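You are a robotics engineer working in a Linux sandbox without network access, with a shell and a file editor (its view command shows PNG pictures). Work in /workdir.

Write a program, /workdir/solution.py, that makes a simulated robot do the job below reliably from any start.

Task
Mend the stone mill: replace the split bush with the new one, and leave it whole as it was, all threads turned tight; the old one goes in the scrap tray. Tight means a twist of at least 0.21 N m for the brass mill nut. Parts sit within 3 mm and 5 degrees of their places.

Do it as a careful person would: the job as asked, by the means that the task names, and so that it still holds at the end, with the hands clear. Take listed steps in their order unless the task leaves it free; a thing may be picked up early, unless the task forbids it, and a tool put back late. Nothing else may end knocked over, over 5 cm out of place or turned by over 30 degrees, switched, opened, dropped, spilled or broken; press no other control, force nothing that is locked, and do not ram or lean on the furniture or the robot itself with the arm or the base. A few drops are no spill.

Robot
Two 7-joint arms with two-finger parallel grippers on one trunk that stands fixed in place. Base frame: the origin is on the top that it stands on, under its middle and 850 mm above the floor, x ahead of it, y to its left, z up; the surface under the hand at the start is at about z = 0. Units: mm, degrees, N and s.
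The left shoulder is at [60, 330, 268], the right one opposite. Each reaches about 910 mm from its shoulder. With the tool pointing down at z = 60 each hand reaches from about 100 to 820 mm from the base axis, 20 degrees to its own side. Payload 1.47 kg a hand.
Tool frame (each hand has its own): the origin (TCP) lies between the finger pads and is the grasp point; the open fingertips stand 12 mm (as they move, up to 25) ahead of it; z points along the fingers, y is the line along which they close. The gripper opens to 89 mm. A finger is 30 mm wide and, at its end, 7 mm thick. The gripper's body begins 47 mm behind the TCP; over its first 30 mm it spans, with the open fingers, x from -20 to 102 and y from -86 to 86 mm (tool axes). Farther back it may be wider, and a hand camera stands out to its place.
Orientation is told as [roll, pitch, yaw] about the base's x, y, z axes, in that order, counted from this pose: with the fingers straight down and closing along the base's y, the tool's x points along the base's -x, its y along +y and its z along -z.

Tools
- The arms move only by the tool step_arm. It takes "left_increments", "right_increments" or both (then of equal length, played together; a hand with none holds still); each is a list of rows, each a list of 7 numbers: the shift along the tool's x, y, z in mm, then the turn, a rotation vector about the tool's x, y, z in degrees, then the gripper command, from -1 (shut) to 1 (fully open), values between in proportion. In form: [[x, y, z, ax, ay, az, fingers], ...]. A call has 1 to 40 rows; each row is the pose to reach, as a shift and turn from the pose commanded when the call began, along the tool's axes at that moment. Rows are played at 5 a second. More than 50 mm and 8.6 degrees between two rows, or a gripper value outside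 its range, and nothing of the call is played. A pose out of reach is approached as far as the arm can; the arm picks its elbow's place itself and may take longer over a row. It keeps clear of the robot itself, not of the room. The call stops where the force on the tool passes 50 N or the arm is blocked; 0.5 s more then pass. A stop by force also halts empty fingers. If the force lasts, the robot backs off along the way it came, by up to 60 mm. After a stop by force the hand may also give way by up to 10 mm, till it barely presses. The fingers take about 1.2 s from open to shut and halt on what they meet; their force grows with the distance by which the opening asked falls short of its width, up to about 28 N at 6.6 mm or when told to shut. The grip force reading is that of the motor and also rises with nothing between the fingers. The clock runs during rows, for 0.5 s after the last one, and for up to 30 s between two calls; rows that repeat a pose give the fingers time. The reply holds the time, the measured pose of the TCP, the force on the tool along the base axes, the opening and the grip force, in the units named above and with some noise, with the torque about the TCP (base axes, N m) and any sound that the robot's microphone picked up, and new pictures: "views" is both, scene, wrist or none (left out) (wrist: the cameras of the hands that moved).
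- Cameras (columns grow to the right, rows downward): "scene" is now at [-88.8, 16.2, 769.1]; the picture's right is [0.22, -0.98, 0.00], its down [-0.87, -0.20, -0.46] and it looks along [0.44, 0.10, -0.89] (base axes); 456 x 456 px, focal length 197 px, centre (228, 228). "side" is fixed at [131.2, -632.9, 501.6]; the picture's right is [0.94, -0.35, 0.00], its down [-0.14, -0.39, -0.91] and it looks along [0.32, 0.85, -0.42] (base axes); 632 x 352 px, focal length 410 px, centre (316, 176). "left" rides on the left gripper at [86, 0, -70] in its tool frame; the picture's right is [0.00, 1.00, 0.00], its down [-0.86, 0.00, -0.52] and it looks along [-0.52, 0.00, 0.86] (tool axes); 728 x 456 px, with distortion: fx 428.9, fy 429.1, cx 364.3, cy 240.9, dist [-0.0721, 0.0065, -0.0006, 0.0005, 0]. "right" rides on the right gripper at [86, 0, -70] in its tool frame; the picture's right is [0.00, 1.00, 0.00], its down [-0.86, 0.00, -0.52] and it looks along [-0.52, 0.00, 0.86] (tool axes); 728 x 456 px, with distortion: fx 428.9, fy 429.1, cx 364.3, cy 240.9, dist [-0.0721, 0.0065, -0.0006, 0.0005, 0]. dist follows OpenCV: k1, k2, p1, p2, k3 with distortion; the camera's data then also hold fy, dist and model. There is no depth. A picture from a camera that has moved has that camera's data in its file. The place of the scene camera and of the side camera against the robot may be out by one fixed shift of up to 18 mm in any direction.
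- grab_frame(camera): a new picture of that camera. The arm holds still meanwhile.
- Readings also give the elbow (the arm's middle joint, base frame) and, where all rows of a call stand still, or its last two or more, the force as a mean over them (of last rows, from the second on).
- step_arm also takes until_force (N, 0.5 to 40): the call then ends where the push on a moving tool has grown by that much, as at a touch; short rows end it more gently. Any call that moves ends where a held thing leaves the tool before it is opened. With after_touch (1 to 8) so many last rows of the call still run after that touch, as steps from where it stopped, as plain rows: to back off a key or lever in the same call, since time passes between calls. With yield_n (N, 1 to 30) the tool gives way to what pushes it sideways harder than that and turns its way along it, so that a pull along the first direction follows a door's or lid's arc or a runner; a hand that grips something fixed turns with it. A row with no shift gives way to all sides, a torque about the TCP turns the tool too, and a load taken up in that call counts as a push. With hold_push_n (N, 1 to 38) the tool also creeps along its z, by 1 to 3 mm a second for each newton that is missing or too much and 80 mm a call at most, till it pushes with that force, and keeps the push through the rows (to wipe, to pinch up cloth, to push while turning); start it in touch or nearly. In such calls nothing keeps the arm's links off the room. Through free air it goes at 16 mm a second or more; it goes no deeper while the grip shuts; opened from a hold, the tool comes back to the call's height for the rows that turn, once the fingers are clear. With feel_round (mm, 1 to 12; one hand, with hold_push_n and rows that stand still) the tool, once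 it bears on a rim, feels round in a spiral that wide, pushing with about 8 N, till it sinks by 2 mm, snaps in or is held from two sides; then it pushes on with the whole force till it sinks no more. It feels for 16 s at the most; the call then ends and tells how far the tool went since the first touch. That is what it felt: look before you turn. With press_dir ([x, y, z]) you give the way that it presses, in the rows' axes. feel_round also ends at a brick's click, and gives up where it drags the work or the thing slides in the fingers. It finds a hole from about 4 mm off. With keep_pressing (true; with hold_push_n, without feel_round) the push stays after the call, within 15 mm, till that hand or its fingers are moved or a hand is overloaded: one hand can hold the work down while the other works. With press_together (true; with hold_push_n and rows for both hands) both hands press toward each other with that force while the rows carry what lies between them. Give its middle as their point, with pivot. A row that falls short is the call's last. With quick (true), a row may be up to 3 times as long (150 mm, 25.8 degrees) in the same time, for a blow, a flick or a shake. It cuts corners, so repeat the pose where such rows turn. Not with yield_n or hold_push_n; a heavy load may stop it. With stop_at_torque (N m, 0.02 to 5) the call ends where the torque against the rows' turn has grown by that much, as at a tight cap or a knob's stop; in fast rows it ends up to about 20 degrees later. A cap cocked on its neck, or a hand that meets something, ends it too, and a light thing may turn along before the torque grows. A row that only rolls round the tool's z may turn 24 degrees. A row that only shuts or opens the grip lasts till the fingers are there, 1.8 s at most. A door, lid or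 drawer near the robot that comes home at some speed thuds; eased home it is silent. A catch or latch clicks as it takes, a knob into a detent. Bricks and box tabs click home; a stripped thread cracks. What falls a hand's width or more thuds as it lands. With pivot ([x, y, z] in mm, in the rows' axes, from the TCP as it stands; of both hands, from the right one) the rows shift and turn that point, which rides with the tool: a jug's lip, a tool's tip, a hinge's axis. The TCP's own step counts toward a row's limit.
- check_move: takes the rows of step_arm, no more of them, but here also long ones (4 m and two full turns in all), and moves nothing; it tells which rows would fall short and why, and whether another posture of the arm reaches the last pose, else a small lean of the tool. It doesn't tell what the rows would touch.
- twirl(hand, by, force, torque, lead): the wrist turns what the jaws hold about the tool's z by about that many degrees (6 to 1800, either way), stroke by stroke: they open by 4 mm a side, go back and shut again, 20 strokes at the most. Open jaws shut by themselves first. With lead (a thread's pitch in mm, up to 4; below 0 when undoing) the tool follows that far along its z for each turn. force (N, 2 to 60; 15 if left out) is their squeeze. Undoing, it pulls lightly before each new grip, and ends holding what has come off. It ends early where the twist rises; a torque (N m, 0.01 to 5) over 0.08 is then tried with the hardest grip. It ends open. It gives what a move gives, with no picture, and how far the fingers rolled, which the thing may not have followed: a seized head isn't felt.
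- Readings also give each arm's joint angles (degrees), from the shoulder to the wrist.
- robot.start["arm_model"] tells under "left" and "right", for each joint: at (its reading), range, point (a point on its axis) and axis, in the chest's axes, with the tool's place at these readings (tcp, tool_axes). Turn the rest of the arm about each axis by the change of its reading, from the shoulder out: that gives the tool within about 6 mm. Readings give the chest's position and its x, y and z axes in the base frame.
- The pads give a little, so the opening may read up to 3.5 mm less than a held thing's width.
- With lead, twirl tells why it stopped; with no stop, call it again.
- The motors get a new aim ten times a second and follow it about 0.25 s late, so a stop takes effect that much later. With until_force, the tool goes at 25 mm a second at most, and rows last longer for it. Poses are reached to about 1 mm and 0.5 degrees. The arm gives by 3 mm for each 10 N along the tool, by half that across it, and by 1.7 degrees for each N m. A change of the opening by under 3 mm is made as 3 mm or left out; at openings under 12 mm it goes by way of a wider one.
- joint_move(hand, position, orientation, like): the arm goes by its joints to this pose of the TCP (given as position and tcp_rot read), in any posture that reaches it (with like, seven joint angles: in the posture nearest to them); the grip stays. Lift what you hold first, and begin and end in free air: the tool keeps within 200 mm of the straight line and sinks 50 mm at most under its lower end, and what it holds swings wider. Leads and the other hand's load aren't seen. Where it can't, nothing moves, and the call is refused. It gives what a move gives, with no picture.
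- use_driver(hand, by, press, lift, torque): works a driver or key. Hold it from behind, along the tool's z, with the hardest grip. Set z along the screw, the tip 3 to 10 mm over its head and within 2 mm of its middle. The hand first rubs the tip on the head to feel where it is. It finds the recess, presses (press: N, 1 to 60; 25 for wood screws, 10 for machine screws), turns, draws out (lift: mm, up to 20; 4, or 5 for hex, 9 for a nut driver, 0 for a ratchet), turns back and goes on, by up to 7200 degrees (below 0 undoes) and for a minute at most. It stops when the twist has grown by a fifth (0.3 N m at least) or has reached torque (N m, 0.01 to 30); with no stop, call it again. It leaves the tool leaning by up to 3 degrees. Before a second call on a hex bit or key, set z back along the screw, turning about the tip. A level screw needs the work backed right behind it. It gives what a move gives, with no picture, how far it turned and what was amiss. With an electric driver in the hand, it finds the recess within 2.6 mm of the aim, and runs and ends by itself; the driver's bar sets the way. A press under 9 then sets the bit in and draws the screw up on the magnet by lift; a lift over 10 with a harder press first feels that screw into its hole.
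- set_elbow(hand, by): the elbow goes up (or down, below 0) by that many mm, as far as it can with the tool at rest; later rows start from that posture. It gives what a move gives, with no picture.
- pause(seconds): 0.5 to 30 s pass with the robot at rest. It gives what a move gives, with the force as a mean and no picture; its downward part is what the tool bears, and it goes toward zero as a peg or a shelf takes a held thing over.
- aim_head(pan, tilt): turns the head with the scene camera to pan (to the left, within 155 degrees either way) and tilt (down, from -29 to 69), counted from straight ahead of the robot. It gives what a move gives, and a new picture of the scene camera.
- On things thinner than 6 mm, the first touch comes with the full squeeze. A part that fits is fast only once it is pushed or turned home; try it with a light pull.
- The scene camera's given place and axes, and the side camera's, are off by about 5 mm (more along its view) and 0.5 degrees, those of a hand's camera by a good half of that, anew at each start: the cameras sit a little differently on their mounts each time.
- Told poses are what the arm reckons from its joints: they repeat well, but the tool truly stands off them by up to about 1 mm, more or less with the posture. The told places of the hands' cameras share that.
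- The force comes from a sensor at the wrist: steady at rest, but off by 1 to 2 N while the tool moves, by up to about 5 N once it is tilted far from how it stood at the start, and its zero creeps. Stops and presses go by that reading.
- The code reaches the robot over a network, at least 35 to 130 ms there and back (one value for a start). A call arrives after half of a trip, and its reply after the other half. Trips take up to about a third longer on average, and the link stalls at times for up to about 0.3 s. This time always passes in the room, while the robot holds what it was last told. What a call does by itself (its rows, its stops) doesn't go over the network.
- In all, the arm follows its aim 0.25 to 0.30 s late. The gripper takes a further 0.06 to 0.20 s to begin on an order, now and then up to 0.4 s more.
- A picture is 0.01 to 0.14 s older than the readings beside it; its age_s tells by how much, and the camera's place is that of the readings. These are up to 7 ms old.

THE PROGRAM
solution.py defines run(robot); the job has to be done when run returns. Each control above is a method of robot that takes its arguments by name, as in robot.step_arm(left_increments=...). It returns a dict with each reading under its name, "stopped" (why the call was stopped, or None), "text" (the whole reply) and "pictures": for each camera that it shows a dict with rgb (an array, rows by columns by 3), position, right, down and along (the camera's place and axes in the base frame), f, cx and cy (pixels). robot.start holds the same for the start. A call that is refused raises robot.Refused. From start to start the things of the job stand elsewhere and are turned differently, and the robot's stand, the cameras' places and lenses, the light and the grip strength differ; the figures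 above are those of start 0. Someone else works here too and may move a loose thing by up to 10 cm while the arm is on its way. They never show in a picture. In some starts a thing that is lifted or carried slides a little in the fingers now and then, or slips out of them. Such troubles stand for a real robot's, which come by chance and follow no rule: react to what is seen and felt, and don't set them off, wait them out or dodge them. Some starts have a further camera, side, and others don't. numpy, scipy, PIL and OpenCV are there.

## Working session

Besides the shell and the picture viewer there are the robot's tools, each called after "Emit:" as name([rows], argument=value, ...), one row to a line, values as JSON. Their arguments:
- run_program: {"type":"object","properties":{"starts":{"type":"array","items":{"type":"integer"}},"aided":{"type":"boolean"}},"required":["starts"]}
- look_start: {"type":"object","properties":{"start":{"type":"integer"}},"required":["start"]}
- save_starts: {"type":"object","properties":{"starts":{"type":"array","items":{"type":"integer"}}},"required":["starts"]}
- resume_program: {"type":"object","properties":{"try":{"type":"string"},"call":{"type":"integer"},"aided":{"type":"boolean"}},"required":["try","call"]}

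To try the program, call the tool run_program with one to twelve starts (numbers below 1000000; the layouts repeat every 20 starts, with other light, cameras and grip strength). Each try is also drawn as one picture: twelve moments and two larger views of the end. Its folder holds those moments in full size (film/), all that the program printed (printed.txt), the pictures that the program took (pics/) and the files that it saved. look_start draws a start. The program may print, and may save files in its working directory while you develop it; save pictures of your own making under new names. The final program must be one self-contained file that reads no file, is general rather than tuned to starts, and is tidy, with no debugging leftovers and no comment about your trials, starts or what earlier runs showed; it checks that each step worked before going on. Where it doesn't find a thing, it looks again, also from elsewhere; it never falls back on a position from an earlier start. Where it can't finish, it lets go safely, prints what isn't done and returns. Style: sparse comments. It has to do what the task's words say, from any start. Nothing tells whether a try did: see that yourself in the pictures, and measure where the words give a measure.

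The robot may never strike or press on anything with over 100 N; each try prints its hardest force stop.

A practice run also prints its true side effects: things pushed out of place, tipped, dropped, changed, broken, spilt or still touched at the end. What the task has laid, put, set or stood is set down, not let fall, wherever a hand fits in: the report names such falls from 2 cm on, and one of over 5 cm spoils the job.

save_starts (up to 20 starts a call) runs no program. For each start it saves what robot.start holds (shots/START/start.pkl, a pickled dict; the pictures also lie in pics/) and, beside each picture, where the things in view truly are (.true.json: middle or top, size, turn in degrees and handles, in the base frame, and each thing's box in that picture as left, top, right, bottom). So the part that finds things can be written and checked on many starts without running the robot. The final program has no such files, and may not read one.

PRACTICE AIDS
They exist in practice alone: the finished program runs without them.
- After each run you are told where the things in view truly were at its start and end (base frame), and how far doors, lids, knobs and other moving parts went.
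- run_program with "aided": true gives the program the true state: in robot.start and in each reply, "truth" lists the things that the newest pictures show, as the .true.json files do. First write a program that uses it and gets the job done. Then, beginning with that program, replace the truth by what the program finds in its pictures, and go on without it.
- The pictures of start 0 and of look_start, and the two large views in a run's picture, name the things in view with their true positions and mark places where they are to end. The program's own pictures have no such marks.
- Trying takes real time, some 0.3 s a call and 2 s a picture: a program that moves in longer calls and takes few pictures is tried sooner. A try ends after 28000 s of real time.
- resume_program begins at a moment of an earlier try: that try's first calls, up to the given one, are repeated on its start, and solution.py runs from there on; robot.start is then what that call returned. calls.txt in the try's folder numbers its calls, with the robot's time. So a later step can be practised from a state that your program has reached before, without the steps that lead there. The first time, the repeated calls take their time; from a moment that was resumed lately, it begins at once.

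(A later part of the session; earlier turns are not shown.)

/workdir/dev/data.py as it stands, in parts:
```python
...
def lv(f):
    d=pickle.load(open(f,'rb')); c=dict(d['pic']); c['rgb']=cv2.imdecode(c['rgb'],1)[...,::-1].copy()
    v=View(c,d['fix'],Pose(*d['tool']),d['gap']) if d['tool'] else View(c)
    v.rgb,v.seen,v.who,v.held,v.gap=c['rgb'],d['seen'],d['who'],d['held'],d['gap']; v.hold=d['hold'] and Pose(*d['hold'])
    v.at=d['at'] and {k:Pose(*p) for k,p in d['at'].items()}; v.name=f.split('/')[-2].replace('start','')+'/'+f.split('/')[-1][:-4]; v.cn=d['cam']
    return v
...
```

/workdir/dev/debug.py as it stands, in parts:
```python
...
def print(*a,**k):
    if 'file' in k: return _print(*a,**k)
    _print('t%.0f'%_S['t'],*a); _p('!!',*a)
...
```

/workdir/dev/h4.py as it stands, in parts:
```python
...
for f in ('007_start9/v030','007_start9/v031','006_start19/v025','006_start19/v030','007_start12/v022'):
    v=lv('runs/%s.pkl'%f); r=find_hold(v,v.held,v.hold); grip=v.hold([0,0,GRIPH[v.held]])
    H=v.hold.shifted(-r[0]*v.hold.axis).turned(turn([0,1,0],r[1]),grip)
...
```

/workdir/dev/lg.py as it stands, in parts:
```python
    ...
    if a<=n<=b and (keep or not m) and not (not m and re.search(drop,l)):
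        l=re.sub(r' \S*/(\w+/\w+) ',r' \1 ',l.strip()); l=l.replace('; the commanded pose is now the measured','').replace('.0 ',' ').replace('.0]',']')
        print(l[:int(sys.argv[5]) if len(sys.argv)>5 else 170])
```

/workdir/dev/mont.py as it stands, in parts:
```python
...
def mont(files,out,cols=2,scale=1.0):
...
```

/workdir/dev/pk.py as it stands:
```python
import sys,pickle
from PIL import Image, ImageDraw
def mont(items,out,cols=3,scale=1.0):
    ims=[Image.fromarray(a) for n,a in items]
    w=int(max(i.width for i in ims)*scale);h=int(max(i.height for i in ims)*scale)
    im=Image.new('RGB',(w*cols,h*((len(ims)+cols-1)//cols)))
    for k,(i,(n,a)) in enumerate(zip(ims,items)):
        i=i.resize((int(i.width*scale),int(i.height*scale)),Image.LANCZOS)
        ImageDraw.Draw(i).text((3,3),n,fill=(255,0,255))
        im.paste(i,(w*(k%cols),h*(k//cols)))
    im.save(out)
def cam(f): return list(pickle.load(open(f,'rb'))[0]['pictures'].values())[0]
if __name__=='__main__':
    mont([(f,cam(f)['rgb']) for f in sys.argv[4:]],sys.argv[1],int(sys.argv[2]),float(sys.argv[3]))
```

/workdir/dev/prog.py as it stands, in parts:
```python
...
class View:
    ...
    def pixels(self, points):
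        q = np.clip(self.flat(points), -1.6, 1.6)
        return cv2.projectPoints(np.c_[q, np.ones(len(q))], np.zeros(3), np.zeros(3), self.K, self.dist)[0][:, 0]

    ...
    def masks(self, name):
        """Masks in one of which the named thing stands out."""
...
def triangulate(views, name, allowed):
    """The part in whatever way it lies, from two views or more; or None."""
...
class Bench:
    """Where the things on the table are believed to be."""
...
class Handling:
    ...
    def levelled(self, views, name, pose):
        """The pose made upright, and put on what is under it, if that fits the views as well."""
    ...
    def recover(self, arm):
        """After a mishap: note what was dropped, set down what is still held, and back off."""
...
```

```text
truly, at the start (base frame, mm): stone mill bed middle [318.0, 81.0, 68.0], turned -91.0 degrees; new bush middle [241.0, 369.0, 36.0], turned -91.0 degrees; top millstone middle [318.0, 117.0, 93.0], turned -91.0 degrees; brass mill nut middle [318.0, 98.0, 126.0], turned -91.0 degrees; mill scrap top [315.0, -145.0, 12.0], turned -91.0 degrees; stone mill leaflet middle [587.0, 1.0, 133.0], turned -89.0 degrees; market dial scale pan middle [584.0, 341.0, 203.0], slid to 0.0 (shut 0.0, open 16.0); mill board middle [318.0, 98.0, 4.0], turned -91.0 degrees; scrap tray middle [315.0, -145.0, 21.0], turned -91.0 degrees; impulse bag sealer press arm middle [550.0, -364.0, 132.0], turned to -24.0 degrees (shut -24.0, open 0.0); market dial scale middle [580.0, 340.0, 85.0], turned -79.0 degrees
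truly, at the end (base frame, mm): stone mill bed middle [318.0, 81.0, 68.0], turned -91.0 degrees; new bush middle [319.0, 98.0, 88.0], turned -150.0 degrees; top millstone middle [318.0, 118.0, 93.0], turned -90.0 degrees; brass mill nut middle [295.0, 156.0, 53.0], turned 24.0 degrees; split bush middle [310.0, -137.0, 40.0], turned -131.0 degrees; mill scrap top [316.0, -146.0, 12.0], turned -91.0 degrees; cookie can lid middle [270.0, 700.0, 102.0], turned 90.0 degrees; can seamer chuck middle [470.0, 820.0, 190.0], turned to 0.0 degrees (shut 0.0, open 360.0); can seamer lifting lever middle [478.0, 720.0, 124.0], turned to 0.0 degrees (shut 0.0, open 50.0); can seamer middle [505.0, 820.0, 150.0], turned -90.0 degrees; empty cookie can middle [270.0, 590.0, 50.0], turned 90.0 degrees; cashew cookie middle [270.0, 700.0, 43.0], turned 90.0 degrees; full cookie can middle [270.0, 700.0, 50.0], turned 90.0 degrees; impulse bag sealer film dial middle [499.0, -545.0, 56.0], turned to 0.0 degrees (shut 0.0, open 90.0); label printer roll cover middle [583.0, 520.0, 104.0], turned to -0.0 degrees (shut 0.0, open 100.0); market dial scale pan middle [584.0, 341.0, 203.0], slid to 0.0 (shut 0.0, open 16.0)
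truly, parts that move: market dial scale pan slides from 0 (shut) to 16 (open) mm: 0 at the start, 0 to 0 on the way, 0 at the end; impulse bag sealer press arm turns from -24 (shut) to 0 (open) degrees: -24 at the start, -24 to -24 on the way, -24 at the end; can seamer start button slides from 0 (shut) to 2 (open) mm: -0 at the start, -0 to -0 on the way, -0 at the end; can seamer chuck turns from 0 (shut) to 360 (open) degrees: 0 at the start, 0 to 0 on the way, 0 at the end; can seamer lifting lever turns from 0 (shut) to 50 (open) degrees: 0 at the start, 0 to 0 on the way, 0 at the end; label printer print button slides from 0 (shut) to 2 (open) mm: -0 at the start, -0 to -0 on the way, -0 at the end; label printer roll cover turns from 0 (shut) to 100 (open) degrees: -0 at the start, -0 to -0 on the way, -0 at the end; impulse bag sealer film dial turns from 0 (shut) to 90 (open) degrees: 0 at the start, 0 to 0 on the way, 0 at the end
t262 INJECTED drop of old bush off 90 [317.1 6.9 81.9]
t390 INJECTED drop of nut on 12 [311.3 106.9 146.4]
t393 Trying again: the nut slipped out of the fingers
t447 Trying again: the nut is nowhere to be seen
t516 Trying again: the nut is nowhere to be seen
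t572 Trying again: the nut is nowhere to be seen
t638 Trying again: the nut is nowhere to be seen
t698 Trying again: the nut is nowhere to be seen
t766 Trying again: the nut is nowhere to be seen
t826 Trying again: the nut is nowhere to be seen
t831 Not done: screw the nut on tight
t831 real 1969 calls 582 pics 113

start 30: the program ran to its end; ended at 634 s after 375 calls; force stops 0; side effects: none; picture: runs/011_start30/film.png
truly, at the start (base frame, mm): stone mill bed middle [260.0, -10.0, 68.0], turned -88.0 degrees; new bush middle [172.0, 274.0, 36.0], turned -88.0 degrees; top millstone middle [259.0, 25.0, 93.0], turned -88.0 degrees; brass mill nut middle [260.0, 7.0, 126.0], turned -88.0 degrees; mill scrap top [267.0, -236.0, 12.0], turned -88.0 degrees; market dial scale pan middle [514.0, 234.0, 203.0], slid to 0.0 (shut 0.0, open 16.0); stone mill leaflet middle [511.0, -84.0, 133.0], turned -91.0 degrees; market dial scale middle [510.0, 234.0, 85.0], turned -92.0 degrees; scrap tray middle [267.0, -236.0, 21.0], turned -88.0 degrees; label printer print button middle [460.0, 395.0, 78.0], slid to -0.0 (shut 0.0, open 2.0); impulse bag sealer press arm middle [500.0, -464.0, 132.0], turned to -24.0 degrees (shut -24.0, open 0.0)
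truly, at the end (base frame, mm): stone mill bed middle [260.0, -9.0, 68.0], turned -88.0 degrees; new bush middle [260.0, 8.0, 88.0], turned -28.0 degrees; top millstone middle [259.0, 27.0, 93.0], turned -88.0 degrees; brass mill nut middle [260.0, 8.0, 126.0], turned 153.0 degrees; split bush middle [268.0, -234.0, 40.0], turned -127.0 degrees; mill scrap top [267.0, -235.0, 12.0], turned -88.0 degrees; can seamer chuck middle [420.0, 720.0, 190.0], turned to 0.0 degrees (shut 0.0, open 360.0); can seamer lifting lever middle [428.0, 620.0, 124.0], turned to 0.0 degrees (shut 0.0, open 50.0); can seamer middle [455.0, 720.0, 150.0], turned -90.0 degrees; cookie can lid middle [220.0, 600.0, 102.0], turned 90.0 degrees; impulse bag sealer press arm middle [500.0, -464.0, 132.0], turned to -24.0 degrees (shut -24.0, open 0.0); impulse bag sealer film dial middle [449.0, -645.0, 56.0], turned to 0.0 degrees (shut 0.0, open 90.0); can seamer turntable middle [420.0, 720.0, 58.0], turned to 0.0 degrees (shut 0.0, open 360.0); cashew cookie middle [220.0, 600.0, 43.0], turned 90.0 degrees; full cookie can middle [220.0, 600.0, 50.0], turned 90.0 degrees; label printer roll cover middle [533.0, 420.0, 104.0], turned to -0.0 degrees (shut 0.0, open 100.0)
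truly, parts that move: market dial scale pan slides from 0 (shut) to 16 (open) mm: 0 at the start, 0 to 0 on the way, 0 at the end; label printer print button slides from 0 (shut) to 2 (open) mm: -0 at the start, -0 to -0 on the way, -0 at the end; impulse bag sealer press arm turns from -24 (shut) to 0 (open) degrees: -24 at the start, -24 to -24 on the way, -24 at the end; can seamer chuck turns from 0 (shut) to 360 (open) degrees: 0 at the start, 0 to 0 on the way, 0 at the end; can seamer lifting lever turns from 0 (shut) to 50 (open) degrees: 0 at the start, 0 to 0 on the way, 0 at the end; can seamer turntable turns from 0 (shut) to 360 (open) degrees: 0 at the start, 0 to 0 on the way, 0 at the end; label printer roll cover turns from 0 (shut) to 100 (open) degrees: -0 at the start, -0 to -0 on the way, -0 at the end; impulse bag sealer film dial turns from 0 (shut) to 90 (open) degrees: 0 at the start, 0 to 0 on the way, 0 at the end
t234 INJECTED drop of stone off 130 [289.6 136.2 81.1]
t238 Trying again: the stone slipped out of the fingers
t345 INJECTED drop of new bush on 85 [232.2 90.1 80.9]
t348 Trying again: the new bush slipped out of the fingers
t634 The mill is mended.
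t634 real 1778 calls 375 pics 43

start 31: the program ran to its end; ended at 442 s after 185 calls; force stops 0; side effects: none; picture: runs/011_start31/film.png
truly, at the start (base frame, mm): stone mill bed middle [254.0, -29.0, 68.0], turned -88.0 degrees; new bush middle [166.0, 255.0, 36.0], turned -88.0 degrees; top millstone middle [253.0, 6.0, 93.0], turned -88.0 degrees; brass mill nut middle [253.0, -12.0, 126.0], turned -88.0 degrees; mill scrap top [261.0, -255.0, 12.0], turned -88.0 degrees; market dial scale pan middle [634.0, 288.0, 203.0], slid to -0.0 (shut 0.0, open 16.0); stone mill leaflet middle [576.0, -44.0, 133.0], turned -86.0 degrees; scrap tray middle [261.0, -255.0, 21.0], turned -88.0 degrees; mill board middle [253.0, -12.0, 4.0], turned -88.0 degrees; impulse bag sealer press arm middle [550.0, -414.0, 132.0], turned to -24.0 degrees (shut -24.0, open 0.0); market dial scale middle [631.0, 288.0, 85.0], turned -85.0 degrees; label printer print button middle [510.0, 445.0, 78.0], slid to -0.0 (shut 0.0, open 2.0)
truly, at the end (base frame, mm): stone mill bed middle [254.0, -30.0, 68.0], turned -88.0 degrees; new bush middle [165.0, 255.0, 36.0], turned -88.0 degrees; top millstone middle [253.0, 6.0, 93.0], turned -88.0 degrees; brass mill nut middle [204.0, 34.0, 52.0], turned -32.0 degrees; mill scrap top [261.0, -255.0, 12.0], turned -88.0 degrees; can seamer chuck middle [470.0, 770.0, 190.0], turned to -0.0 degrees (shut 0.0, open 360.0); cookie can lid middle [270.0, 650.0, 102.0], turned 90.0 degrees; can seamer lifting lever middle [478.0, 670.0, 124.0], turned to 0.0 degrees (shut 0.0, open 50.0); can seamer middle [505.0, 770.0, 150.0], turned -90.0 degrees; cashew cookie middle [270.0, 650.0, 43.0], turned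 90.0 degrees; full cookie can middle [270.0, 650.0, 50.0], turned 90.0 degrees; empty cookie can middle [270.0, 540.0, 50.0], turned 90.0 degrees; impulse bag sealer press arm middle [550.0, -414.0, 132.0], turned to -24.0 degrees (shut -24.0, open 0.0); wafer rolls bag middle [320.0, -489.0, 13.0]; label printer roll cover middle [583.0, 470.0, 104.0], turned to -0.0 degrees (shut 0.0, open 100.0); can seamer turntable middle [470.0, 770.0, 58.0], turned to -0.0 degrees (shut 0.0, open 360.0)
truly, parts that move: market dial scale pan slides from 0 (shut) to 16 (open) mm: -0 at the start, -0 to -0 on the way, -0 at the end; impulse bag sealer press arm turns from -24 (shut) to 0 (open) degrees: -24 at the start, -24 to -24 on the way, -24 at the end; label printer print button slides from 0 (shut) to 2 (open) mm: -0 at the start, -0 to -0 on the way, -0 at the end; can seamer chuck turns from 0 (shut) to 360 (open) degrees: -0 at the start, -0 to -0 on the way, -0 at the end; can seamer lifting lever turns from 0 (shut) to 50 (open) degrees: 0 at the start, 0 to 0 on the way, 0 at the end; can seamer turntable turns from 0 (shut) to 360 (open) degrees: -0 at the start, -0 to -0 on the way, -0 at the end; label printer roll cover turns from 0 (shut) to 100 (open) degrees: -0 at the start, -0 to -0 on the way, -0 at the end
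t202 INJECTED drop of nut off 18 [259.6 5.3 146.3]
t205 Trying again: the nut slipped out of the fingers
t248 Trying again: the right hand cannot get at the nut
t275 Trying again: the left hand cannot get at the nut
t305 Trying again: the right hand cannot get at the nut
t335 Trying again: the left hand cannot get at the nut
t369 Trying again: the right hand cannot get at the nut
t397 Trying again: the left hand cannot get at the nut
t428 Trying again: the right hand cannot get at the nut
t442 Not done: take off the nut; take off the top stone; put the split bush in the scrap tray; fit the new bush; put the top stone back; screw the nut on tight
t442 real 1163 calls 185 pics 23
```

```bash
cd /workdir; n=$(grep -n "left the tool" runs/011_start21/log.txt | head -1 | cut -d: -f1); sed -n "$((n-4)),\$p" runs/011_start21/log.txt | grep -v "settle\|check\|PIC\|perch\|/open" | sed -E 's/ \S*\/(\w+\/\w+) / \1 /; s/ F \[.*gap/ gap/' | awk '{$1=$1};1' | cut -c1-130 | head -90
```

```text
#125 t200 r unscrew/nut_holds [251.0 87.5 156.4] [-0.2 0.1 21.5] gap 29.6 q3,7 38 -134
TRUE nut [251 87 138] yaw 172.0 tilt 1 foot 128.0
#126 t202 r _follow/follow [250.7 87.5 160.1] [-0.2 0.1 21.5] gap 29.6 q3,7 38 -134
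TRUE nut [250 87 142] yaw 172.0 tilt 1 foot 132.0
#127 t203 r _follow/follow until=12 [250.6 87.6 178.1] [-0.2 0.1 21.5] gap 0.0 q3,7 38 -135 stopped in row 5 (right hand): the hel
TRUE stone [252 105 93] yaw -93.0 tilt 0 foot 60.0
TRUE nut [251 87 133] yaw 173.0 tilt 0 foot 123.0
SLID nut [-1.0 -0.4 27.0] tilt 0
!! Trying again: the nut slipped out of the fingers
#129 t206 r _follow/follow [250.8 87.3 233.5] [-0.2 0.1 21.5] gap 30.0 q3,7 38 -137
#132 t213 r _follow/follow [267.3 124.1 239.5] [0.0 -0.1 -114.5] gap 85.1 q3,7 36 3
> triangulate nut None
#135 t217 r _follow/follow [283.2 65.4 240.1] [-0.3 0.1 145.6] gap 85.1 q3,7 31 93
> triangulate nut [257.2 89.8 139.0] h-24 t132.5
> levelled [257.2 89.8 139.0] h-24 t132.5
> grasp right nut [246.2 76.7 148.3] h12 t125.2 lean 85
#158 t230 r _follow/follow [218.9 40.5 180.2] [-32.6 46.6 -168.3] gap 41.6 q3,7 45 23
> spot_in nut [256.0 83.2 139.0] h-88 t132.5
> see nut True [256.0 83.2 139.0] h-88 t132.5
> grasp right nut [246.6 93.8 149.6] h131 t157.5 lean -110
#178 t239 r _follow/follow [232.3 110.1 200.0] [-0.2 -22.5 -48.1] gap 41.6 q3,7 114 -64
> spot_in nut [250.4 93.4 139.0] h63 t132.5
> see nut True [250.4 93.4 139.0] h63 t132.5
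> grasp right nut [255.0 73.3 145.0] h103 t132.5 lean 85
#184 t250 r _follow/follow [263.9 34.0 182.0] [-0.3 47.8 -77.5] gap 41.6 q3,7 -53 -97
> spot_in nut [252.8 81.7 139.0] h-110 t132.5
> see nut True [252.8 81.7 139.0] h-110 t132.5
> grasp right nut [248.1 95.0 149.6] h110 t157.5 lean -110
#198 t257 r _follow/follow [240.6 114.9 200.8] [0.0 -22.8 -70.5] gap 41.6 q3,7 -10 -34
> spot_in nut None
> see nut False [252.8 81.7 139.0] h-110 t132.5
!! Trying again: the nut does not stay in sight
#200 t260 r _follow/follow [233.5 134.8 251.4] [-0.1 -22.8 -70.4] gap 41.6 q3,7 -9 -34
#203 t264 r _follow/follow [270.2 117.9 240.3] [0.1 0.2 -115.1] gap 84.7 q3,7 -14 -1
> triangulate nut None
#206 t269 r _follow/follow [285.3 59.6 239.1] [-0.1 0.0 145.1] gap 84.7 q3,7 -12 96
> triangulate nut [257.8 89.3 139.6] h-8 t132.2
> levelled [257.8 89.3 139.6] h-8 t132.2
> grasp right nut None lean None
> grasp right nut [236.5 85.2 144.6] h-169 t127.8 lean -80
#264 t299 r _follow/follow [194.3 76.5 179.0] [0.1 -52.2 11.2] gap 42.4 q3,7 17 -53
> spot_in nut None
> see nut False [257.8 89.3 139.6] h-8 t132.2
#268 t307 r _follow/follow [275.5 125.0 239.7] [-0.1 -0.3 -115.4] gap 85.7 q3,7 3 0
> triangulate nut None
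#271 t311 r _follow/follow [290.0 66.2 239.8] [-0.3 0.1 144.7] gap 85.7 q3,7 2 95
> triangulate nut [257.4 89.7 139.3] h41 t132.2
> levelled [257.4 89.7 139.3] h41 t132.2
> grasp right nut [236.3 89.1 145.3] h17 t130.9 lean 85
#281 t321 r _follow/follow [195.1 93.4 181.4] [16.1 46.9 -163.3] gap 42.4 q3,7 23 115
> spot_in nut [249.0 94.7 139.3] h133 t132.2
> see nut True [249.0 94.7 139.3] h133 t132.2
> grasp right nut [255.2 75.0 145.5] h107 t132.8 lean 85
#285 t328 r _follow/follow [267.1 35.9 183.3] [0.0 46.7 -72.8] gap 42.4 q3,7 -78 -50
> spot_in nut [256.8 85.0 139.3] h-8 t132.2
> see nut True [256.8 85.0 139.3] h-8 t132.2
> grasp right nut [241.2 89.3 150.1] h-35 t130.9 lean 85
#302 t340 r _follow/follow [200.5 98.3 185.5] [-16.5 47.1 144.9] gap 42.4 q3,7 27 148
> spot_in nut [247.1 81.7 139.3] h-98 t132.2
> see nut True [247.1 81.7 139.3] h-98 t132.2
!! Trying again: the nut does not stay in sight
#304 t342 r _follow/follow [160.0 108.3 221.3] [-16.5 47.0 144.9] gap 42.4 q3,7 30 147
> grasp right nut [253.2 90.9 151.0] h56 t167.8 lean -120
#315 t350 r _follow/follow [259.6 99.9 204.6] [-0.1 -11.9 -123.8] gap 42.4 q3,7 23 11
> spot_in nut [257.4 91.0 139.3] h48 t132.2
> see nut True [257.4 91.0 139.3] h48 t132.2
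> grasp right nut [237.4 82.8 144.2] h-158 t127.8 lean -80
#321 t359 r _follow/follow [197.0 66.6 178.3] [-0.1 -51.8 22.6] gap 42.4 q3,7 36 -59
> spot_in nut None
> see nut False [257.4 91.0 139.3] h48 t132.2
#325 t367 r _follow/follow [274.4 126.6 240.6] [0.2 -0.1 -115.2] gap 85.1 q3,7 21 2
> triangulate nut None
#328 t371 r _follow/follow [290.4 68.9 239.5] [-0.1 0.0 144.8] gap 85.1 q3,7 18 94
> triangulate nut [250.6 87.5 142.7] h55 t177.9
> levelled [250.6 87.5 142.7] h55 t177.9
> grasp right nut [250.8 100.5 146.5] h91 t136.0 lean -135
#339 t382 r _follow/follow [252.7 138.9 185.6] [-2.9 -43.9 -88.6] gap 41.6 q3,7 29 -9
> spot_in nut [250.7 83.5 142.7] h112 t177.9
> see nut True [250.7 83.5 142.7] h112 t177.9
> grasp right nut [242.4 70.8 144.3] h55 t126.8 lean 125
#346 t391 r _follow/follow [218.4 33.4 177.5] [-1.7 53.3 -124.8] gap 41.6 q3,7 -27 128
> spot_in nut [251.1 88.8 142.7] h110 t177.9
> see nut True [251.1 88.8 142.7] h110 t177.9
#349 t395 r _follow/follow until=5 [242.6 76.3 144.5] [-1.6 53.2 -126.6] gap 41.6 q3,7 -33 148
#350 t396 r shut_on/shut [243.1 75.9 144.5] [-1.6 53.2 -126.6] gap 29.6 q3,7 -33 148
#351 t398 r _follow/follow [242.5 76.3 146.7] [-1.4 53.1 -126.5] gap 29.6 q3,7 -33 147
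TRUE nut [250 87 135] yaw 173.0 tilt 0 foot 126.0
#352 t399 r _follow/follow until=12 [242.4 76.4 167.0] [-1.7 53.2 -126.6] gap 29.6 q3,7 -31 139
TRUE nut [250 88 156] yaw 173.0 tilt 0 foot 146.0
PLAN 1 [('nut', 'off', 75), ('old bush', 'off', 70)]
```

```bash
cd /workdir && cat > dev/crops.py <<'E'
from data import *
# usage: crops.py key run:first:n ...
key=sys.argv[1]; items=[]
for a in sys.argv[2:]:
    run,first,n=a.split(':'); k=0
    for f in sorted(glob.glob('runs/%s/v*.pkl'%run))[int(first)-1:]:
        if k>=int(n): break
        v=lv(f); c=np.array(v.seen[key][0],float); u,w=v.pixels(c)[0].astype(int)
        if not(20<u<708 and 20<w<436): continue
        r=int(v.f*(34 if key=='nut' else 55)/np.linalg.norm(c-v.camera.p))
        g=(255*(v.rgb/255.)**.7).astype(np.uint8); g=cv2.copyMakeBorder(g,200,200,200,200,cv2.BORDER_CONSTANT)
        items.append(('%s t%s'%(v.name[4:],v.seen[key][2]),cv2.resize(g[w+200-r:w+200+r,u+200-r:u+200+r],(200,200),interpolation=cv2.INTER_CUBIC))); k+=1
mont(items,'v1.png',7,1)
E
for s in 20 21 23 26 28 29 31; do echo "$s: $(grep -A12 'INJECTED drop of nut' runs/011_start$s/log.txt | grep -m1 'TRUE nut' | awk '{$1=$1};1') | $(sed -n '/INJECTED drop of nut/,$p' runs/011_start$s/log.txt | grep -m1 -o 'PIC v0..') | $(grep 'TRUE nut' runs/011_start$s/log.txt | tail -1| awk '{$1=$1};1') | $(sed -n '/INJECTED drop of nut/,$p' runs/011_start$s/log.txt | grep 'levelled' | head -3 | cut -c13- | tr '\n' ';')"; done; grep -m1 -n "PIC.*search" runs/011_start21/log.txt | head; sed -n '/left the tool/,$p' runs/011_start21/log.txt | grep -m1 -o 'PIC v0..'
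```

```text
20: TRUE nut [308 141 106] yaw 79.0 tilt 38 foot 86.0 | PIC v018 | TRUE nut [334 112 126] yaw -44.0 tilt 0 foot 116.0 |  [313.4 136.5 97.6] h6 t41.4; [327.0 178.6 53.9] h-60 t79.7;
21: TRUE nut [227 13 52] yaw -149.0 tilt 85 foot 32.0 | PIC v038 | TRUE nut [227 13 52] yaw -149.0 tilt 85 foot 32.0 |  [222.9 23.0 52.9] h35 t92.3;
23: TRUE nut [289 124 103] yaw 50.0 tilt 0 foot 93.0 | PIC v049 | TRUE nut [306 85 126] yaw 138.0 tilt 0 foot 116.0 |  [287.8 123.5 94.0] h-10 t0.0;
26: TRUE nut [267 28 52] yaw -121.0 tilt 84 foot 32.0 | PIC v036 | TRUE nut [267 28 52] yaw -121.0 tilt 84 foot 32.0 |  [264.6 -8.6 -10.1] h1 t131.6;
28: TRUE nut [46 245 12] yaw -165.0 tilt 38 foot -7.0 | PIC v018 | TRUE nut [46 245 12] yaw -165.0 tilt 38 foot -7.0 |  [45.3 252.2 16.1] h167 t111.4;
29: TRUE nut [295 156 53] yaw 24.0 tilt 125 foot 32.0 | PIC v034 | TRUE nut [295 156 53] yaw 24.0 tilt 125 foot 32.0 | 
31: TRUE nut [204 34 52] yaw -32.0 tilt 84 foot 32.0 | PIC v018 | TRUE nut [204 34 52] yaw -32.0 tilt 84 foot 32.0 |  [209.4 42.7 52.6] h-4 t98.7;
45:   #29 PIC v008 left locate/search/look
PIC v018
```

```bash
cd /workdir && python3 dev/crops.py nut 011_start21:18:7 011_start20:18:5 011_start21:38:2 011_start26:36:2 011_start28:18:2 011_start31:18:3 011_start29:34:7
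```

```text
(no output)
```

View /workdir/v1.png

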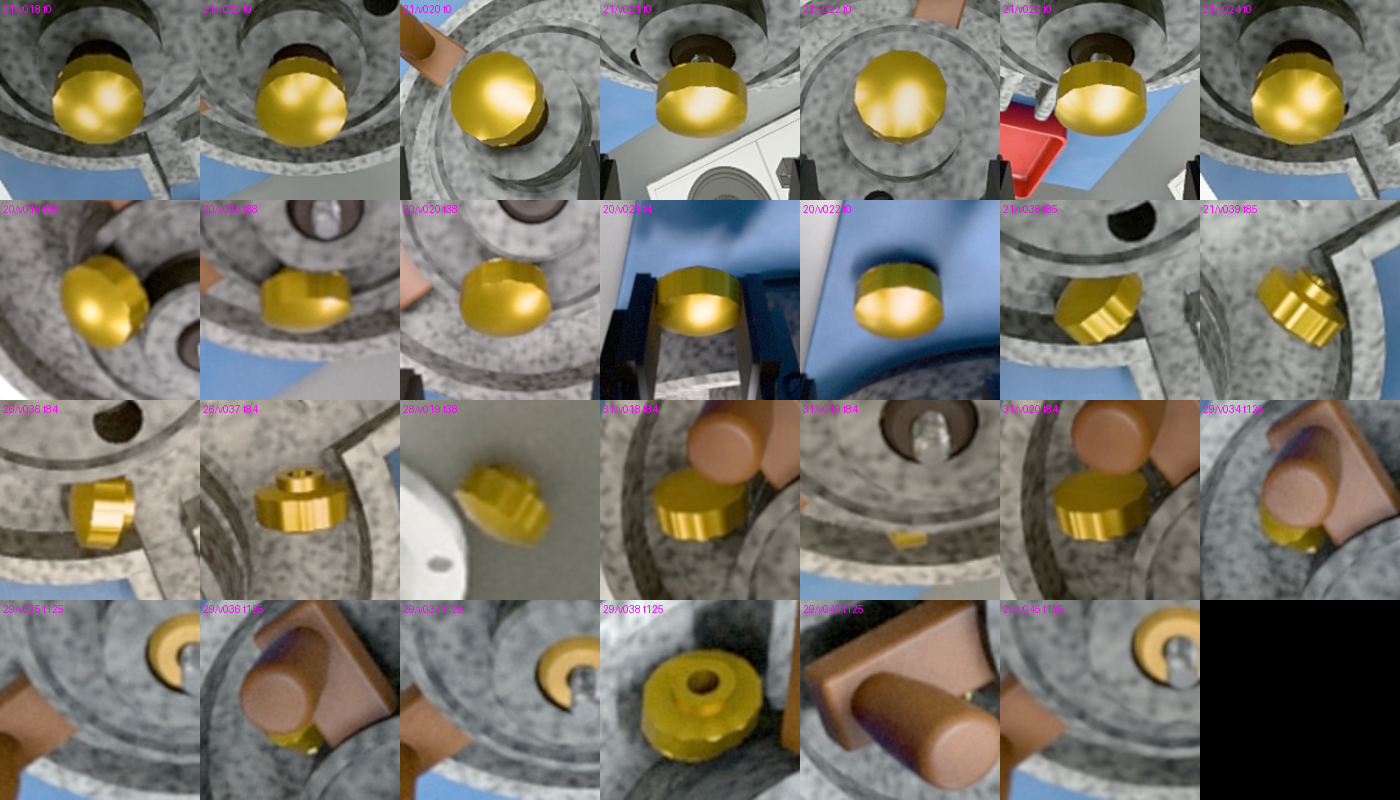

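```bash
cd /workdir && cat > dev/after.sh <<'E'
#!/bin/sh
# after.sh RUN pattern lines
sed -n "/$2/,\$p" runs/$1/log.txt | grep -v "settle\|check\|perch\|/open\|_follow/follow  \|rim_centre\|spot_in\|triangulate.*h-*[0-9]" | sed -E 's/ \S*\/(\w+\/\w+) / \1 /; s/ F \[.*gap/ gap/; s/ q3,7.*//; s/#[0-9]+ PIC (v[0-9]+).*/\1/' | awk '{$1=$1};1' | cut -c1-105 | head -$3 | paste -sd'|' | sed 's/|/ | /g'
E
chmod +x dev/after.sh; for s in 20 26 30; do echo "== $s"; dev/after.sh 011_start$s "INJECTED drop of new" 34; done; echo == 24; dev/after.sh 011_start24 "INJECTED drop of old" 22; echo == 23;  dev/after.sh 011_start23 "INJECTED drop of stone" 44
```

```text
== 20
!! INJECTED drop of new bush on 70 [314.6 180.5 86.5] | #232 t346 l travel/_follow [315.0 180.5 134.3] [0.0 0.4 160.2] gap 45.6 | TRUE new [353 185 60] yaw -79.0 tilt 77 foot 35.0 | SLID new [35.6 -17.3 54.6] tilt 77 | #233 t347 l travel/_follow [315.0 180.5 134.3] [0.0 0.4 160.2] gap 0.0 | !! Trying again: the new bush slipped out of the fingers | v030 | > triangulate new bush None | v031 | > levelled [327.0 178.6 53.9] h-60 t79.7 | > grasp left new bush [371.3 184.5 79.2] h16 t165.2 lean -80 | v032 | > see new bush True [325.8 178.2 53.9] h-60 t79.7 | #252 t378 l _follow/follow until=5 [370.9 184.6 79.7] [-15.1 0.4 -164.1] gap 42.3 | #255 t382 l shut_on/shut [370.1 183.9 79.2] [-14.9 0.9 -164.1] gap 20.7 | TRUE new [352 184 61] yaw -80.0 tilt 77 foot 36.0 | TRUE new [353 184 64] yaw -80.0 tilt 77 foot 39.0 | #257 t385 l _follow/follow until=12 [369.9 184.2 101.9] [-14.9 0.9 -164.1] gap 20.7 | TRUE new [352 184 83] yaw -80.0 tilt 77 foot 58.0 | TRUE new [246 -8 62] yaw -158.0 tilt 12 foot 30.0 | v033 | > slid_hold new bush seen None believed [-44.6 0.0 25.4] h81 t99.7 | #262 t395 l _follow/follow until=4.0 [239.5 -1.3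 71.3] [-0.1 65.5 134.9] gap 20.4 | TRUE new [247 -8 48] yaw -158.0 tilt 12 foot 16.0 | #263 t397 l _follow/follow until=2.5 [239.4 -1.3 62.5] [0.1 65.5 135.0] gap 20.4 | TRUE new [246 -8 39] yaw -158.0 tilt 12 foot 7.0 | TRUE new [240 -1 36] yaw -158.0 tilt 0 foot 8.0 | v034 | > see new bush True [242.0 -2.2 8.0] h-91 t0.0 | > grasp left new bush [242.0 -2.2 56.0] h-67 t180.0 lean 0 | v035 | > see new bush True [241.3 -1.5 8.0] h-91 t0.0 | #274 t411 l _follow/follow until=5 [241.6 -1.5 55.9] [0.0 -0.1 113.1] gap 41.7 | #275 t413 l shut_on/shut [241.6 -1.4 55.8] [0.0 -0.1 112.8] gap 22.1
== 26
!! INJECTED drop of new bush on 30 [280.7 128.6 151.1] | #187 t313 l travel/_follow [281.0 128.8 199.1] [0.4 0.3 141.4] gap 45.2 | TRUE new [280 128 88] yaw -164.0 tilt 0 foot 60.0 | SLID new [-0.3 -0.4 90.6] tilt 0 | #188 t315 l travel/_follow [281.0 128.9 199.0] [0.4 0.3 141.4] gap 0.0 | !! Trying again: the new bush slipped out of the fingers | v027 | > triangulate new bush None | v028 | > levelled [280.4 129.8 60.0] h-10 t0.0 | > grasp left new bush [280.4 129.8 108.0] h-43 t180.0 lean 0 | v029 | > see new bush True [280.1 129.6 60.0] h-10 t0.0 | #205 t341 l _follow/follow until=5 [280.2 129.4 108.2] [-0.4 -0.2 136.8] gap 42.2 | #206 t342 l shut_on/shut [280.4 129.8 108.1] [-0.3 -0.3 136.9] gap 21.8 | TRUE new [280 129 88] yaw -164.0 tilt 0 foot 60.0 | TRUE new [280 129 91] yaw -164.0 tilt 0 foot 63.0 | #208 t345 l _follow/follow until=12 [280.9 129.9 130.0] [-0.4 -0.3 136.9] gap 21.1 | TRUE new [281 129 110] yaw -163.0 tilt 1 foot 82.0 | TRUE new [286 99 178] yaw -157.0 tilt 1 foot 150.0 | v030 | > slid_hold new bush seen None believed [0.2 0.0 48.1] h-33 t179.7 | TRUE new [286 100 167] yaw -157.0 tilt 0 foot 138.0 | TRUE new [287 101 166] yaw -157.0 tilt 0 foot 138.0 | TRUE new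 [287 101 160] yaw -157.0 tilt 0 foot 132.0 | #215 t354 l _follow/follow until=4.0 [287.8 100.0 171.8] [0.3 -0.2 134.8] gap 20.7 | TRUE new [287 100 151] yaw -157.0 tilt 0 foot 123.0 | #216 t356 l _follow/follow until=6.5 [288.5 99.6 162.2] [0.0 -0.5 134.8] gap 20.7 | TRUE new [287 100 142] yaw -157.0 tilt 0 foot 114.0 | TRUE nut [205 -21 18] yaw 172.0 tilt 0 foot 8.0 | #217 t363 l slide_on/feel_for_hole hold_=8 feel_=4 [287.9 99.1 108.3] [-0.6 -0.5 134.9] gap 20.4 | TRUE new [287 99 88] yaw -157.0 tilt 0 foot 60.0 | #218 t364 l _follow/follow until=6.5 [288.2 99.0 108.3] [-0.6 -0.5 134.9] gap 20.4 | TRUE new [287 100 88] yaw -157.0 tilt 0 foot 60.0
== 30
!! INJECTED drop of new bush on 85 [232.2 90.1 80.9] | #217 t346 l travel/_follow [233.2 88.9 128.7] [-0.1 -9.6 130.1] gap 44.8 | TRUE new [238 65 65] yaw -110.0 tilt 61 foot 32.0 | SLID new [29.7 11.9 39.9] tilt 61 | #218 t348 l travel/_follow [233.1 88.9 128.6] [-0.1 -9.6 130.1] gap 0.0 | !! Trying again: the new bush slipped out of the fingers | v030 | > triangulate new bush None | v031 | > levelled [228.2 87.7 49.8] h-44 t60.2 | > grasp left new bush [239.7 56.7 87.7] h-70 t179.8 lean -60 | v032 | > see new bush True [228.3 88.3 49.8] h-44 t60.2 | #239 t373 l _follow/follow until=5 [240.1 56.7 88.0] [-0.1 -0.1 110.2] gap 41.4 | #241 t376 l shut_on/shut [239.7 57.4 88.1] [0.0 -0.1 110.6] gap 20.5 | TRUE new [237 65 65] yaw -110.0 tilt 61 foot 32.0 | TRUE new [237 65 68] yaw -110.0 tilt 61 foot 35.0 | #243 t379 l _follow/follow until=12 [239.4 57.0 110.0] [-0.1 -0.1 110.5] gap 20.5 | TRUE new [237 64 87] yaw -110.0 tilt 61 foot 54.0 | TRUE new [177 133 64] yaw -23.0 tilt 16 foot 31.0 | v033 | > slid_hold new bush seen None believed [-32.9 0.0 38.3] h-26 t119.9 | #252 t386 l _follow/follow until=4.0 [167.9 132.5 70.7]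 [0.3 45.1 -179.4] gap 20.5 | TRUE new [179 133 49] yaw -23.0 tilt 16 foot 16.0 | #253 t389 l _follow/follow until=2.5 [167.5 132.2 61.0] [0.4 45.1 -179.4] gap 20.5 | TRUE new [178 132 39] yaw -23.0 tilt 16 foot 6.0 | TRUE new [166 133 36] yaw -22.0 tilt 0 foot 8.0 | v034 | > see new bush True [164.5 131.5 8.0] h14 t0.0 | > grasp left new bush [164.5 131.5 56.0] h-61 t180.0 lean 0 | v035 | > see new bush True [164.4 131.6 8.0] h14 t0.0 | #263 t402 l _follow/follow until=5 [164.3 131.9 56.2] [0.0 -0.1 119.0] gap 41.4 | #264 t404 l shut_on/shut [164.3 131.8 56.2] [0.0 -0.1 119.0] gap 22.0
== 24
!! INJECTED drop of old bush off 30 [247.1 -43.3 150.1] | #172 t276 r travel/_follow [247.4 -43.1 198.0] [-0.2 -0.3 -125.5] gap 44.8 | TRUE old [248 -42 88] yaw -116.0 tilt 0 foot 60.0 | SLID old [1.2 0.2 90.2] tilt 0 | #173 t278 r travel/_follow [247.4 -43.1 198.0] [-0.2 -0.3 -125.5] gap 0.0 | !! Trying again: the old bush slipped out of the fingers | v024 | > triangulate old bush None | v025 | > levelled [248.5 -43.0 60.0] h4 t0.0 | > grasp right old bush [248.5 -43.0 108.0] h56 t180.0 lean 0 | v026 | > see old bush True [248.6 -42.7 60.0] h4 t0.0 | #189 t316 r _follow/follow until=5 [248.8 -43.1 107.5] [0.4 0.0 -124.6] gap 42.4 | #190 t317 r shut_on/shut [248.7 -43.0 107.6] [0.4 0.1 -124.6] gap 22.0 | TRUE old [249 -43 88] yaw -115.0 tilt 0 foot 60.0 | TRUE old [250 -43 91] yaw -115.0 tilt 0 foot 63.0 | #192 t320 r _follow/follow until=12 [248.1 -42.8 129.7] [0.4 0.1 -124.6] gap 22.0 | TRUE old [249 -42 110] yaw -115.0 tilt 0 foot 82.0 | TRUE old [253 -256 84] yaw -155.0 tilt 1 foot 56.0 | v027 | > slid_hold old bush seen None believed [0.1 -0.0 47.6] h52 t179.9
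== 23
!! INJECTED drop of stone off 80 [337.5 158.2 145.4] | #154 t248 r travel/_follow [337.2 157.2 205.9] [0.2 0.2 -98.2] gap 87.6 | TRUE stone [369 249 49] yaw -92.0 tilt 18 foot -7.0 | SLID stone [75.8 17.4 129.9] tilt 18 | #155 t250 r travel/_follow [337.1 157.3 206.4] [0.2 0.2 -98.2] gap 0.0 | !! Trying again: the stone slipped out of the fingers | v021 | > triangulate stone None | v022 | > triangulate stone None | v023 | > triangulate stone None | v024 | > triangulate stone None | v025 | > triangulate stone None | v026 | > triangulate stone None | v027 | > triangulate stone None | v028 | > triangulate stone None | v029 | > triangulate stone None | !! Trying again: the stone is nowhere to be seen | v030 | > triangulate stone None | v031 | > triangulate stone None | v032 | > triangulate stone None | v033 | > triangulate stone None | v034 | > triangulate stone None | v035 | > levelled [364.1 221.4 24.3] h88 t18.6 | > grasp left stone [371.3 236.1 81.9] h72 t171.3 lean -10 | v036 | > see stone True [364.1 221.9 24.3] h88 t18.6 | #230 t345 l _follow/follow until=5 [370.8 236.1 81.7] [-2.3 -8.4 -108.4] gap 69.9 | #233 t350 l shut_on/shut [370.7 237.3 81.5] [-2.0 -8.8 -108.4] gap 46.7 | TRUE stone [369 250 49] yaw -92.0 tilt 18 foot -7.0 | TRUE stone [368 249 49] yaw -93.0 tilt 18 foot -7.0
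```

```bash
cd /workdir && sed -n '/INJECTED drop of new/,$p' runs/011_start24/log.txt | grep -m1 -o 'PIC v0..'; sed -n '/INJECTED drop of new/,$p' runs/011_start24/log.txt | grep "levelled\|TRUE" | head -5; n=$(sed -n '/INJECTED drop of new/,$p' runs/011_start24/log.txt | grep -m1 -o 'PIC v0..' | cut -c7-); python3 dev/crops.py new 011_start24:$n:14
```

```text
PIC v030
        TRUE new [211 121 21] yaw 37.0 tilt 96 foot -4.0
  > levelled [229.8 99.6 23.5] h10 t96.2
  > levelled [229.6 97.5 22.2] h-83 t95.7
```

View /workdir/v1.png

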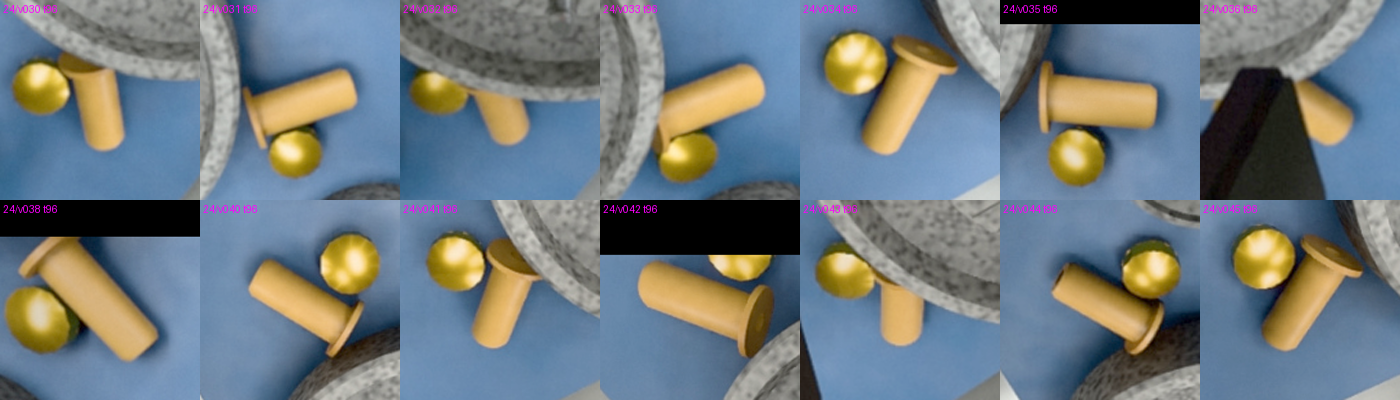

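```bash
cd /workdir
cat > dev/nutm.py <<'E'
from data import *
items=[]
for f in ['011_start21/v018','011_start21/v019','011_start21/v038','011_start21/v039','011_start26/v036','011_start26/v037','011_start29/v038','011_start20/v018','011_start31/v018']:
    v=lv('runs/%s.pkl'%f); c=np.array(v.seen['nut'][0],float); u,w=v.pixels(c)[0].astype(int); r=int(v.f*26/np.linalg.norm(c-v.camera.p))
    cut=lambda a:cv2.resize(a[w-r:w+r,u-r:u+r],(150,150),interpolation=cv2.INTER_NEAREST)
    items.append([(f[9:],cut((255*(v.rgb/255.)**.7).astype(np.uint8)))]+[('',cut(np.dstack([m*255]*3).astype(np.uint8))) for m in v.masks('nut')])
mont([it[k] for k in range(4) for it in items],'v1.png',len(items),1)
E
python3 dev/nutm.py
```

```text
(no output)
```

View /workdir/v1.png

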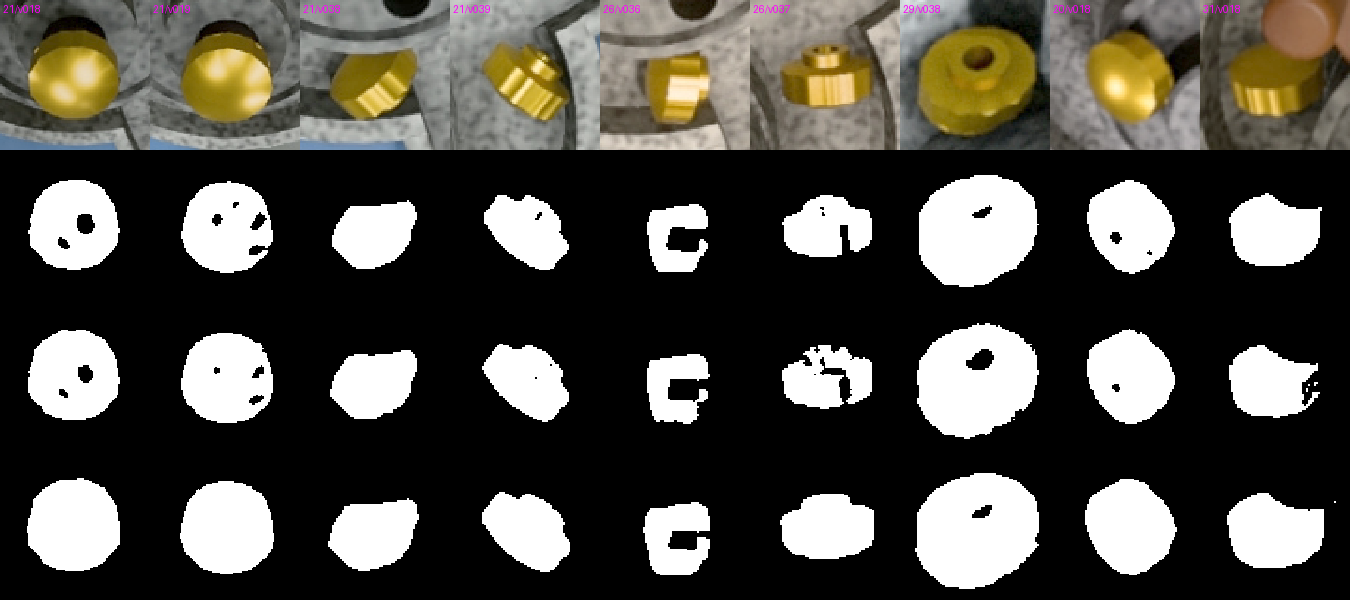

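```bash
cd /workdir && rm -rf dev/src_011 && cp -r src dev/src_011 && cat > dev/cases.py <<'E'
from data import *
def bench_of(v):
    b=Bench(v.at['bed']); b.at=dict(v.at); return b
def groups(run,first,n):
    return [lv('runs/%s/v%03d.pkl'%(run,k)) for k in range(first,first+n)]
# run, key, first view, count
CASES=[('011_start21','nut',18,2),('011_start21','nut',24,2),('011_start20','nut',18,2),('011_start21','nut',38,2),('011_start26','nut',36,2),('011_start28','nut',18,2),('011_start31','nut',18,3),
('011_start23','nut',49,2),('011_start29','nut',34,3),('011_start29','nut',37,3),
('011_start24','new bush',30,3),('011_start24','new bush',33,3),('011_start24','new bush',40,3),('011_start20','new bush',30,2),('011_start26','new bush',27,2),('011_start30','new bush',30,2),('010_start19','new bush',27,2),
('011_start24','old bush',24,2),('010_start17','old bush',27,2),('011_start23','stone',21,3),('011_start23','stone',24,3),('011_start23','stone',27,3),('011_start23','stone',30,3),('011_start23','stone',33,3)]
if __name__=='__main__':
    import subprocess
    for s in (22,25,27,30):
        print(s,subprocess.run("sed -n '/INJECTED drop of stone/,$p' runs/011_start%d/log.txt | grep -o 'PIC v0.. \\w* \\S*search\\|levelled.*\\|TRUE stone.*' | head -6 | cut -c1-60| paste -sd'|'"%s,shell=True,capture_output=True,text=True).stdout)
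    for c in CASES:
        vs=groups(c[0],c[2],c[3]); print(c,[v.who.split('/')[-2][:3] for v in vs],vs[-1].seen[c[1].split()[0]])
E
python3 dev/cases.py; python3 dev/crops.py stone 011_start23:21:14
```

```text
22 TRUE stone [288 111 96] yaw -84.0 tilt 41 foot 15.0|PIC v021 right clear_away/locate/search|PIC v022 right clear_away/locate/search|levelled [276.9 78.2 80.6] h96 t41.0|TRUE stone [288 111 96] yaw -84.0 tilt 40 foot 15.0|TRUE stone [290 113 121] yaw -88.0 tilt 27 foot 53.0

25 TRUE stone [351 169 41] yaw -58.0 tilt 0 foot 8.0|PIC v031 right slide_on/seated/locate/search|PIC v032 right slide_on/seated/locate/search|levelled [359.3 153.8 8.0] h122 t0.0|TRUE stone [350 169 41] yaw -58.0 tilt 0 foot 8.0|TRUE stone [350 168 41] yaw -58.0 tilt 0 foot 8.0

27 TRUE stone [323 57 93] yaw -77.0 tilt 53 foot 12.0|PIC v030 right slide_on/seated/locate/search|PIC v031 right slide_on/seated/locate/search|levelled [306.9 27.2 79.0] h103 t51.7|TRUE stone [323 57 92] yaw -77.0 tilt 53 foot 12.0|TRUE stone [323 57 93] yaw -77.0 tilt 53 foot 12.0

30 TRUE stone [304 177 50] yaw -91.0 tilt 13 foot 3.0|PIC v021 right clear_away/locate/search|PIC v022 right clear_away/locate/search|levelled [295.7 157.2 19.4] h89 t13.5|TRUE stone [303 177 50] yaw -91.0 tilt 13 foot 3.0|TRUE stone [302 177 50] yaw -91.0 tilt 13 foot 3.0

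('011_start21', 'nut', 18, 2) ['sea', 'sea'] ([251.0, 87.0, 133.0], 173.0, 0, 123.0)
('011_start21', 'nut', 24, 2) ['sea', 'sea'] ([251.0, 87.0, 133.0], 173.0, 0, 123.0)
('011_start20', 'nut', 18, 2) ['sea', 'sea'] ([308.0, 141.0, 106.0], 79.0, 38, 86.0)
('011_start21', 'nut', 38, 2) ['sea', 'sea'] ([227.0, 13.0, 52.0], -149.0, 85, 32.0)
('011_start26', 'nut', 36, 2) ['sea', 'sea'] ([267.0, 28.0, 52.0], -121.0, 84, 32.0)
('011_start28', 'nut', 18, 2) ['sea', 'sea'] ([46.0, 245.0, 12.0], -165.0, 38, -7.0)
('011_start31', 'nut', 18, 3) ['sea', 'sea', 'sea'] ([204.0, 34.0, 52.0], -32.0, 84, 32.0)
('011_start23', 'nut', 49, 2) ['sea', 'sea'] ([289.0, 124.0, 103.0], 50.0, 0, 93.0)
('011_start29', 'nut', 34, 3) ['sea', 'sea', 'sea'] ([295.0, 156.0, 53.0], 24.0, 125, 32.0)
('011_start29', 'nut', 37, 3) ['sea', 'sea', 'sea'] ([295.0, 156.0, 53.0], 24.0, 125, 32.0)
('011_start24', 'new bush', 30, 3) ['sea', 'sea', 'sea'] ([211.0, 121.0, 21.0], 37.0, 96, -4.0)
('011_start24', 'new bush', 33, 3) ['sea', 'sea', 'sea'] ([211.0, 121.0, 21.0], 37.0, 96, -4.0)
('011_start24', 'new bush', 40, 3) ['sea', 'sea', 'sea'] ([211.0, 121.0, 21.0], 37.0, 96, -4.0)
('011_start20', 'new bush', 30, 2) ['sea', 'sea'] ([353.0, 185.0, 60.0], -79.0, 77, 35.0)
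('011_start26', 'new bush', 27, 2) ['sea', 'sea'] ([280.0, 128.0, 88.0], -164.0, 0, 60.0)
('011_start30', 'new bush', 30, 2) ['sea', 'sea'] ([238.0, 65.0, 65.0], -110.0, 61, 32.0)
('010_start19', 'new bush', 27, 2) ['sea', 'sea'] ([168.0, 276.0, 36.0], -89.0, 0, 8.0)
('011_start24', 'old bush', 24, 2) ['sea', 'sea'] ([248.0, -42.0, 88.0], -116.0, 0, 60.0)
('010_start17', 'old bush', 27, 2) ['sea', 'sea'] ([256.0, -286.0, 40.0], -143.0, 0, 12.0)
('011_start23', 'stone', 21, 3) ['sea', 'sea', 'sea'] ([369.0, 249.0, 49.0], -92.0, 18, -7.0)
('011_start23', 'stone', 24, 3) ['sea', 'sea', 'sea'] ([369.0, 249.0, 49.0], -92.0, 18, -7.0)
('011_start23', 'stone', 27, 3) ['sea', 'sea', 'sea'] ([369.0, 249.0, 49.0], -92.0, 18, -7.0)
('011_start23', 'stone', 30, 3) ['sea', 'sea', 'sea'] ([369.0, 249.0, 49.0], -92.0, 18, -7.0)
('011_start23', 'stone', 33, 3) ['sea', 'sea', 'sea'] ([369.0, 249.0, 49.0], -92.0, 18, -7.0)
```

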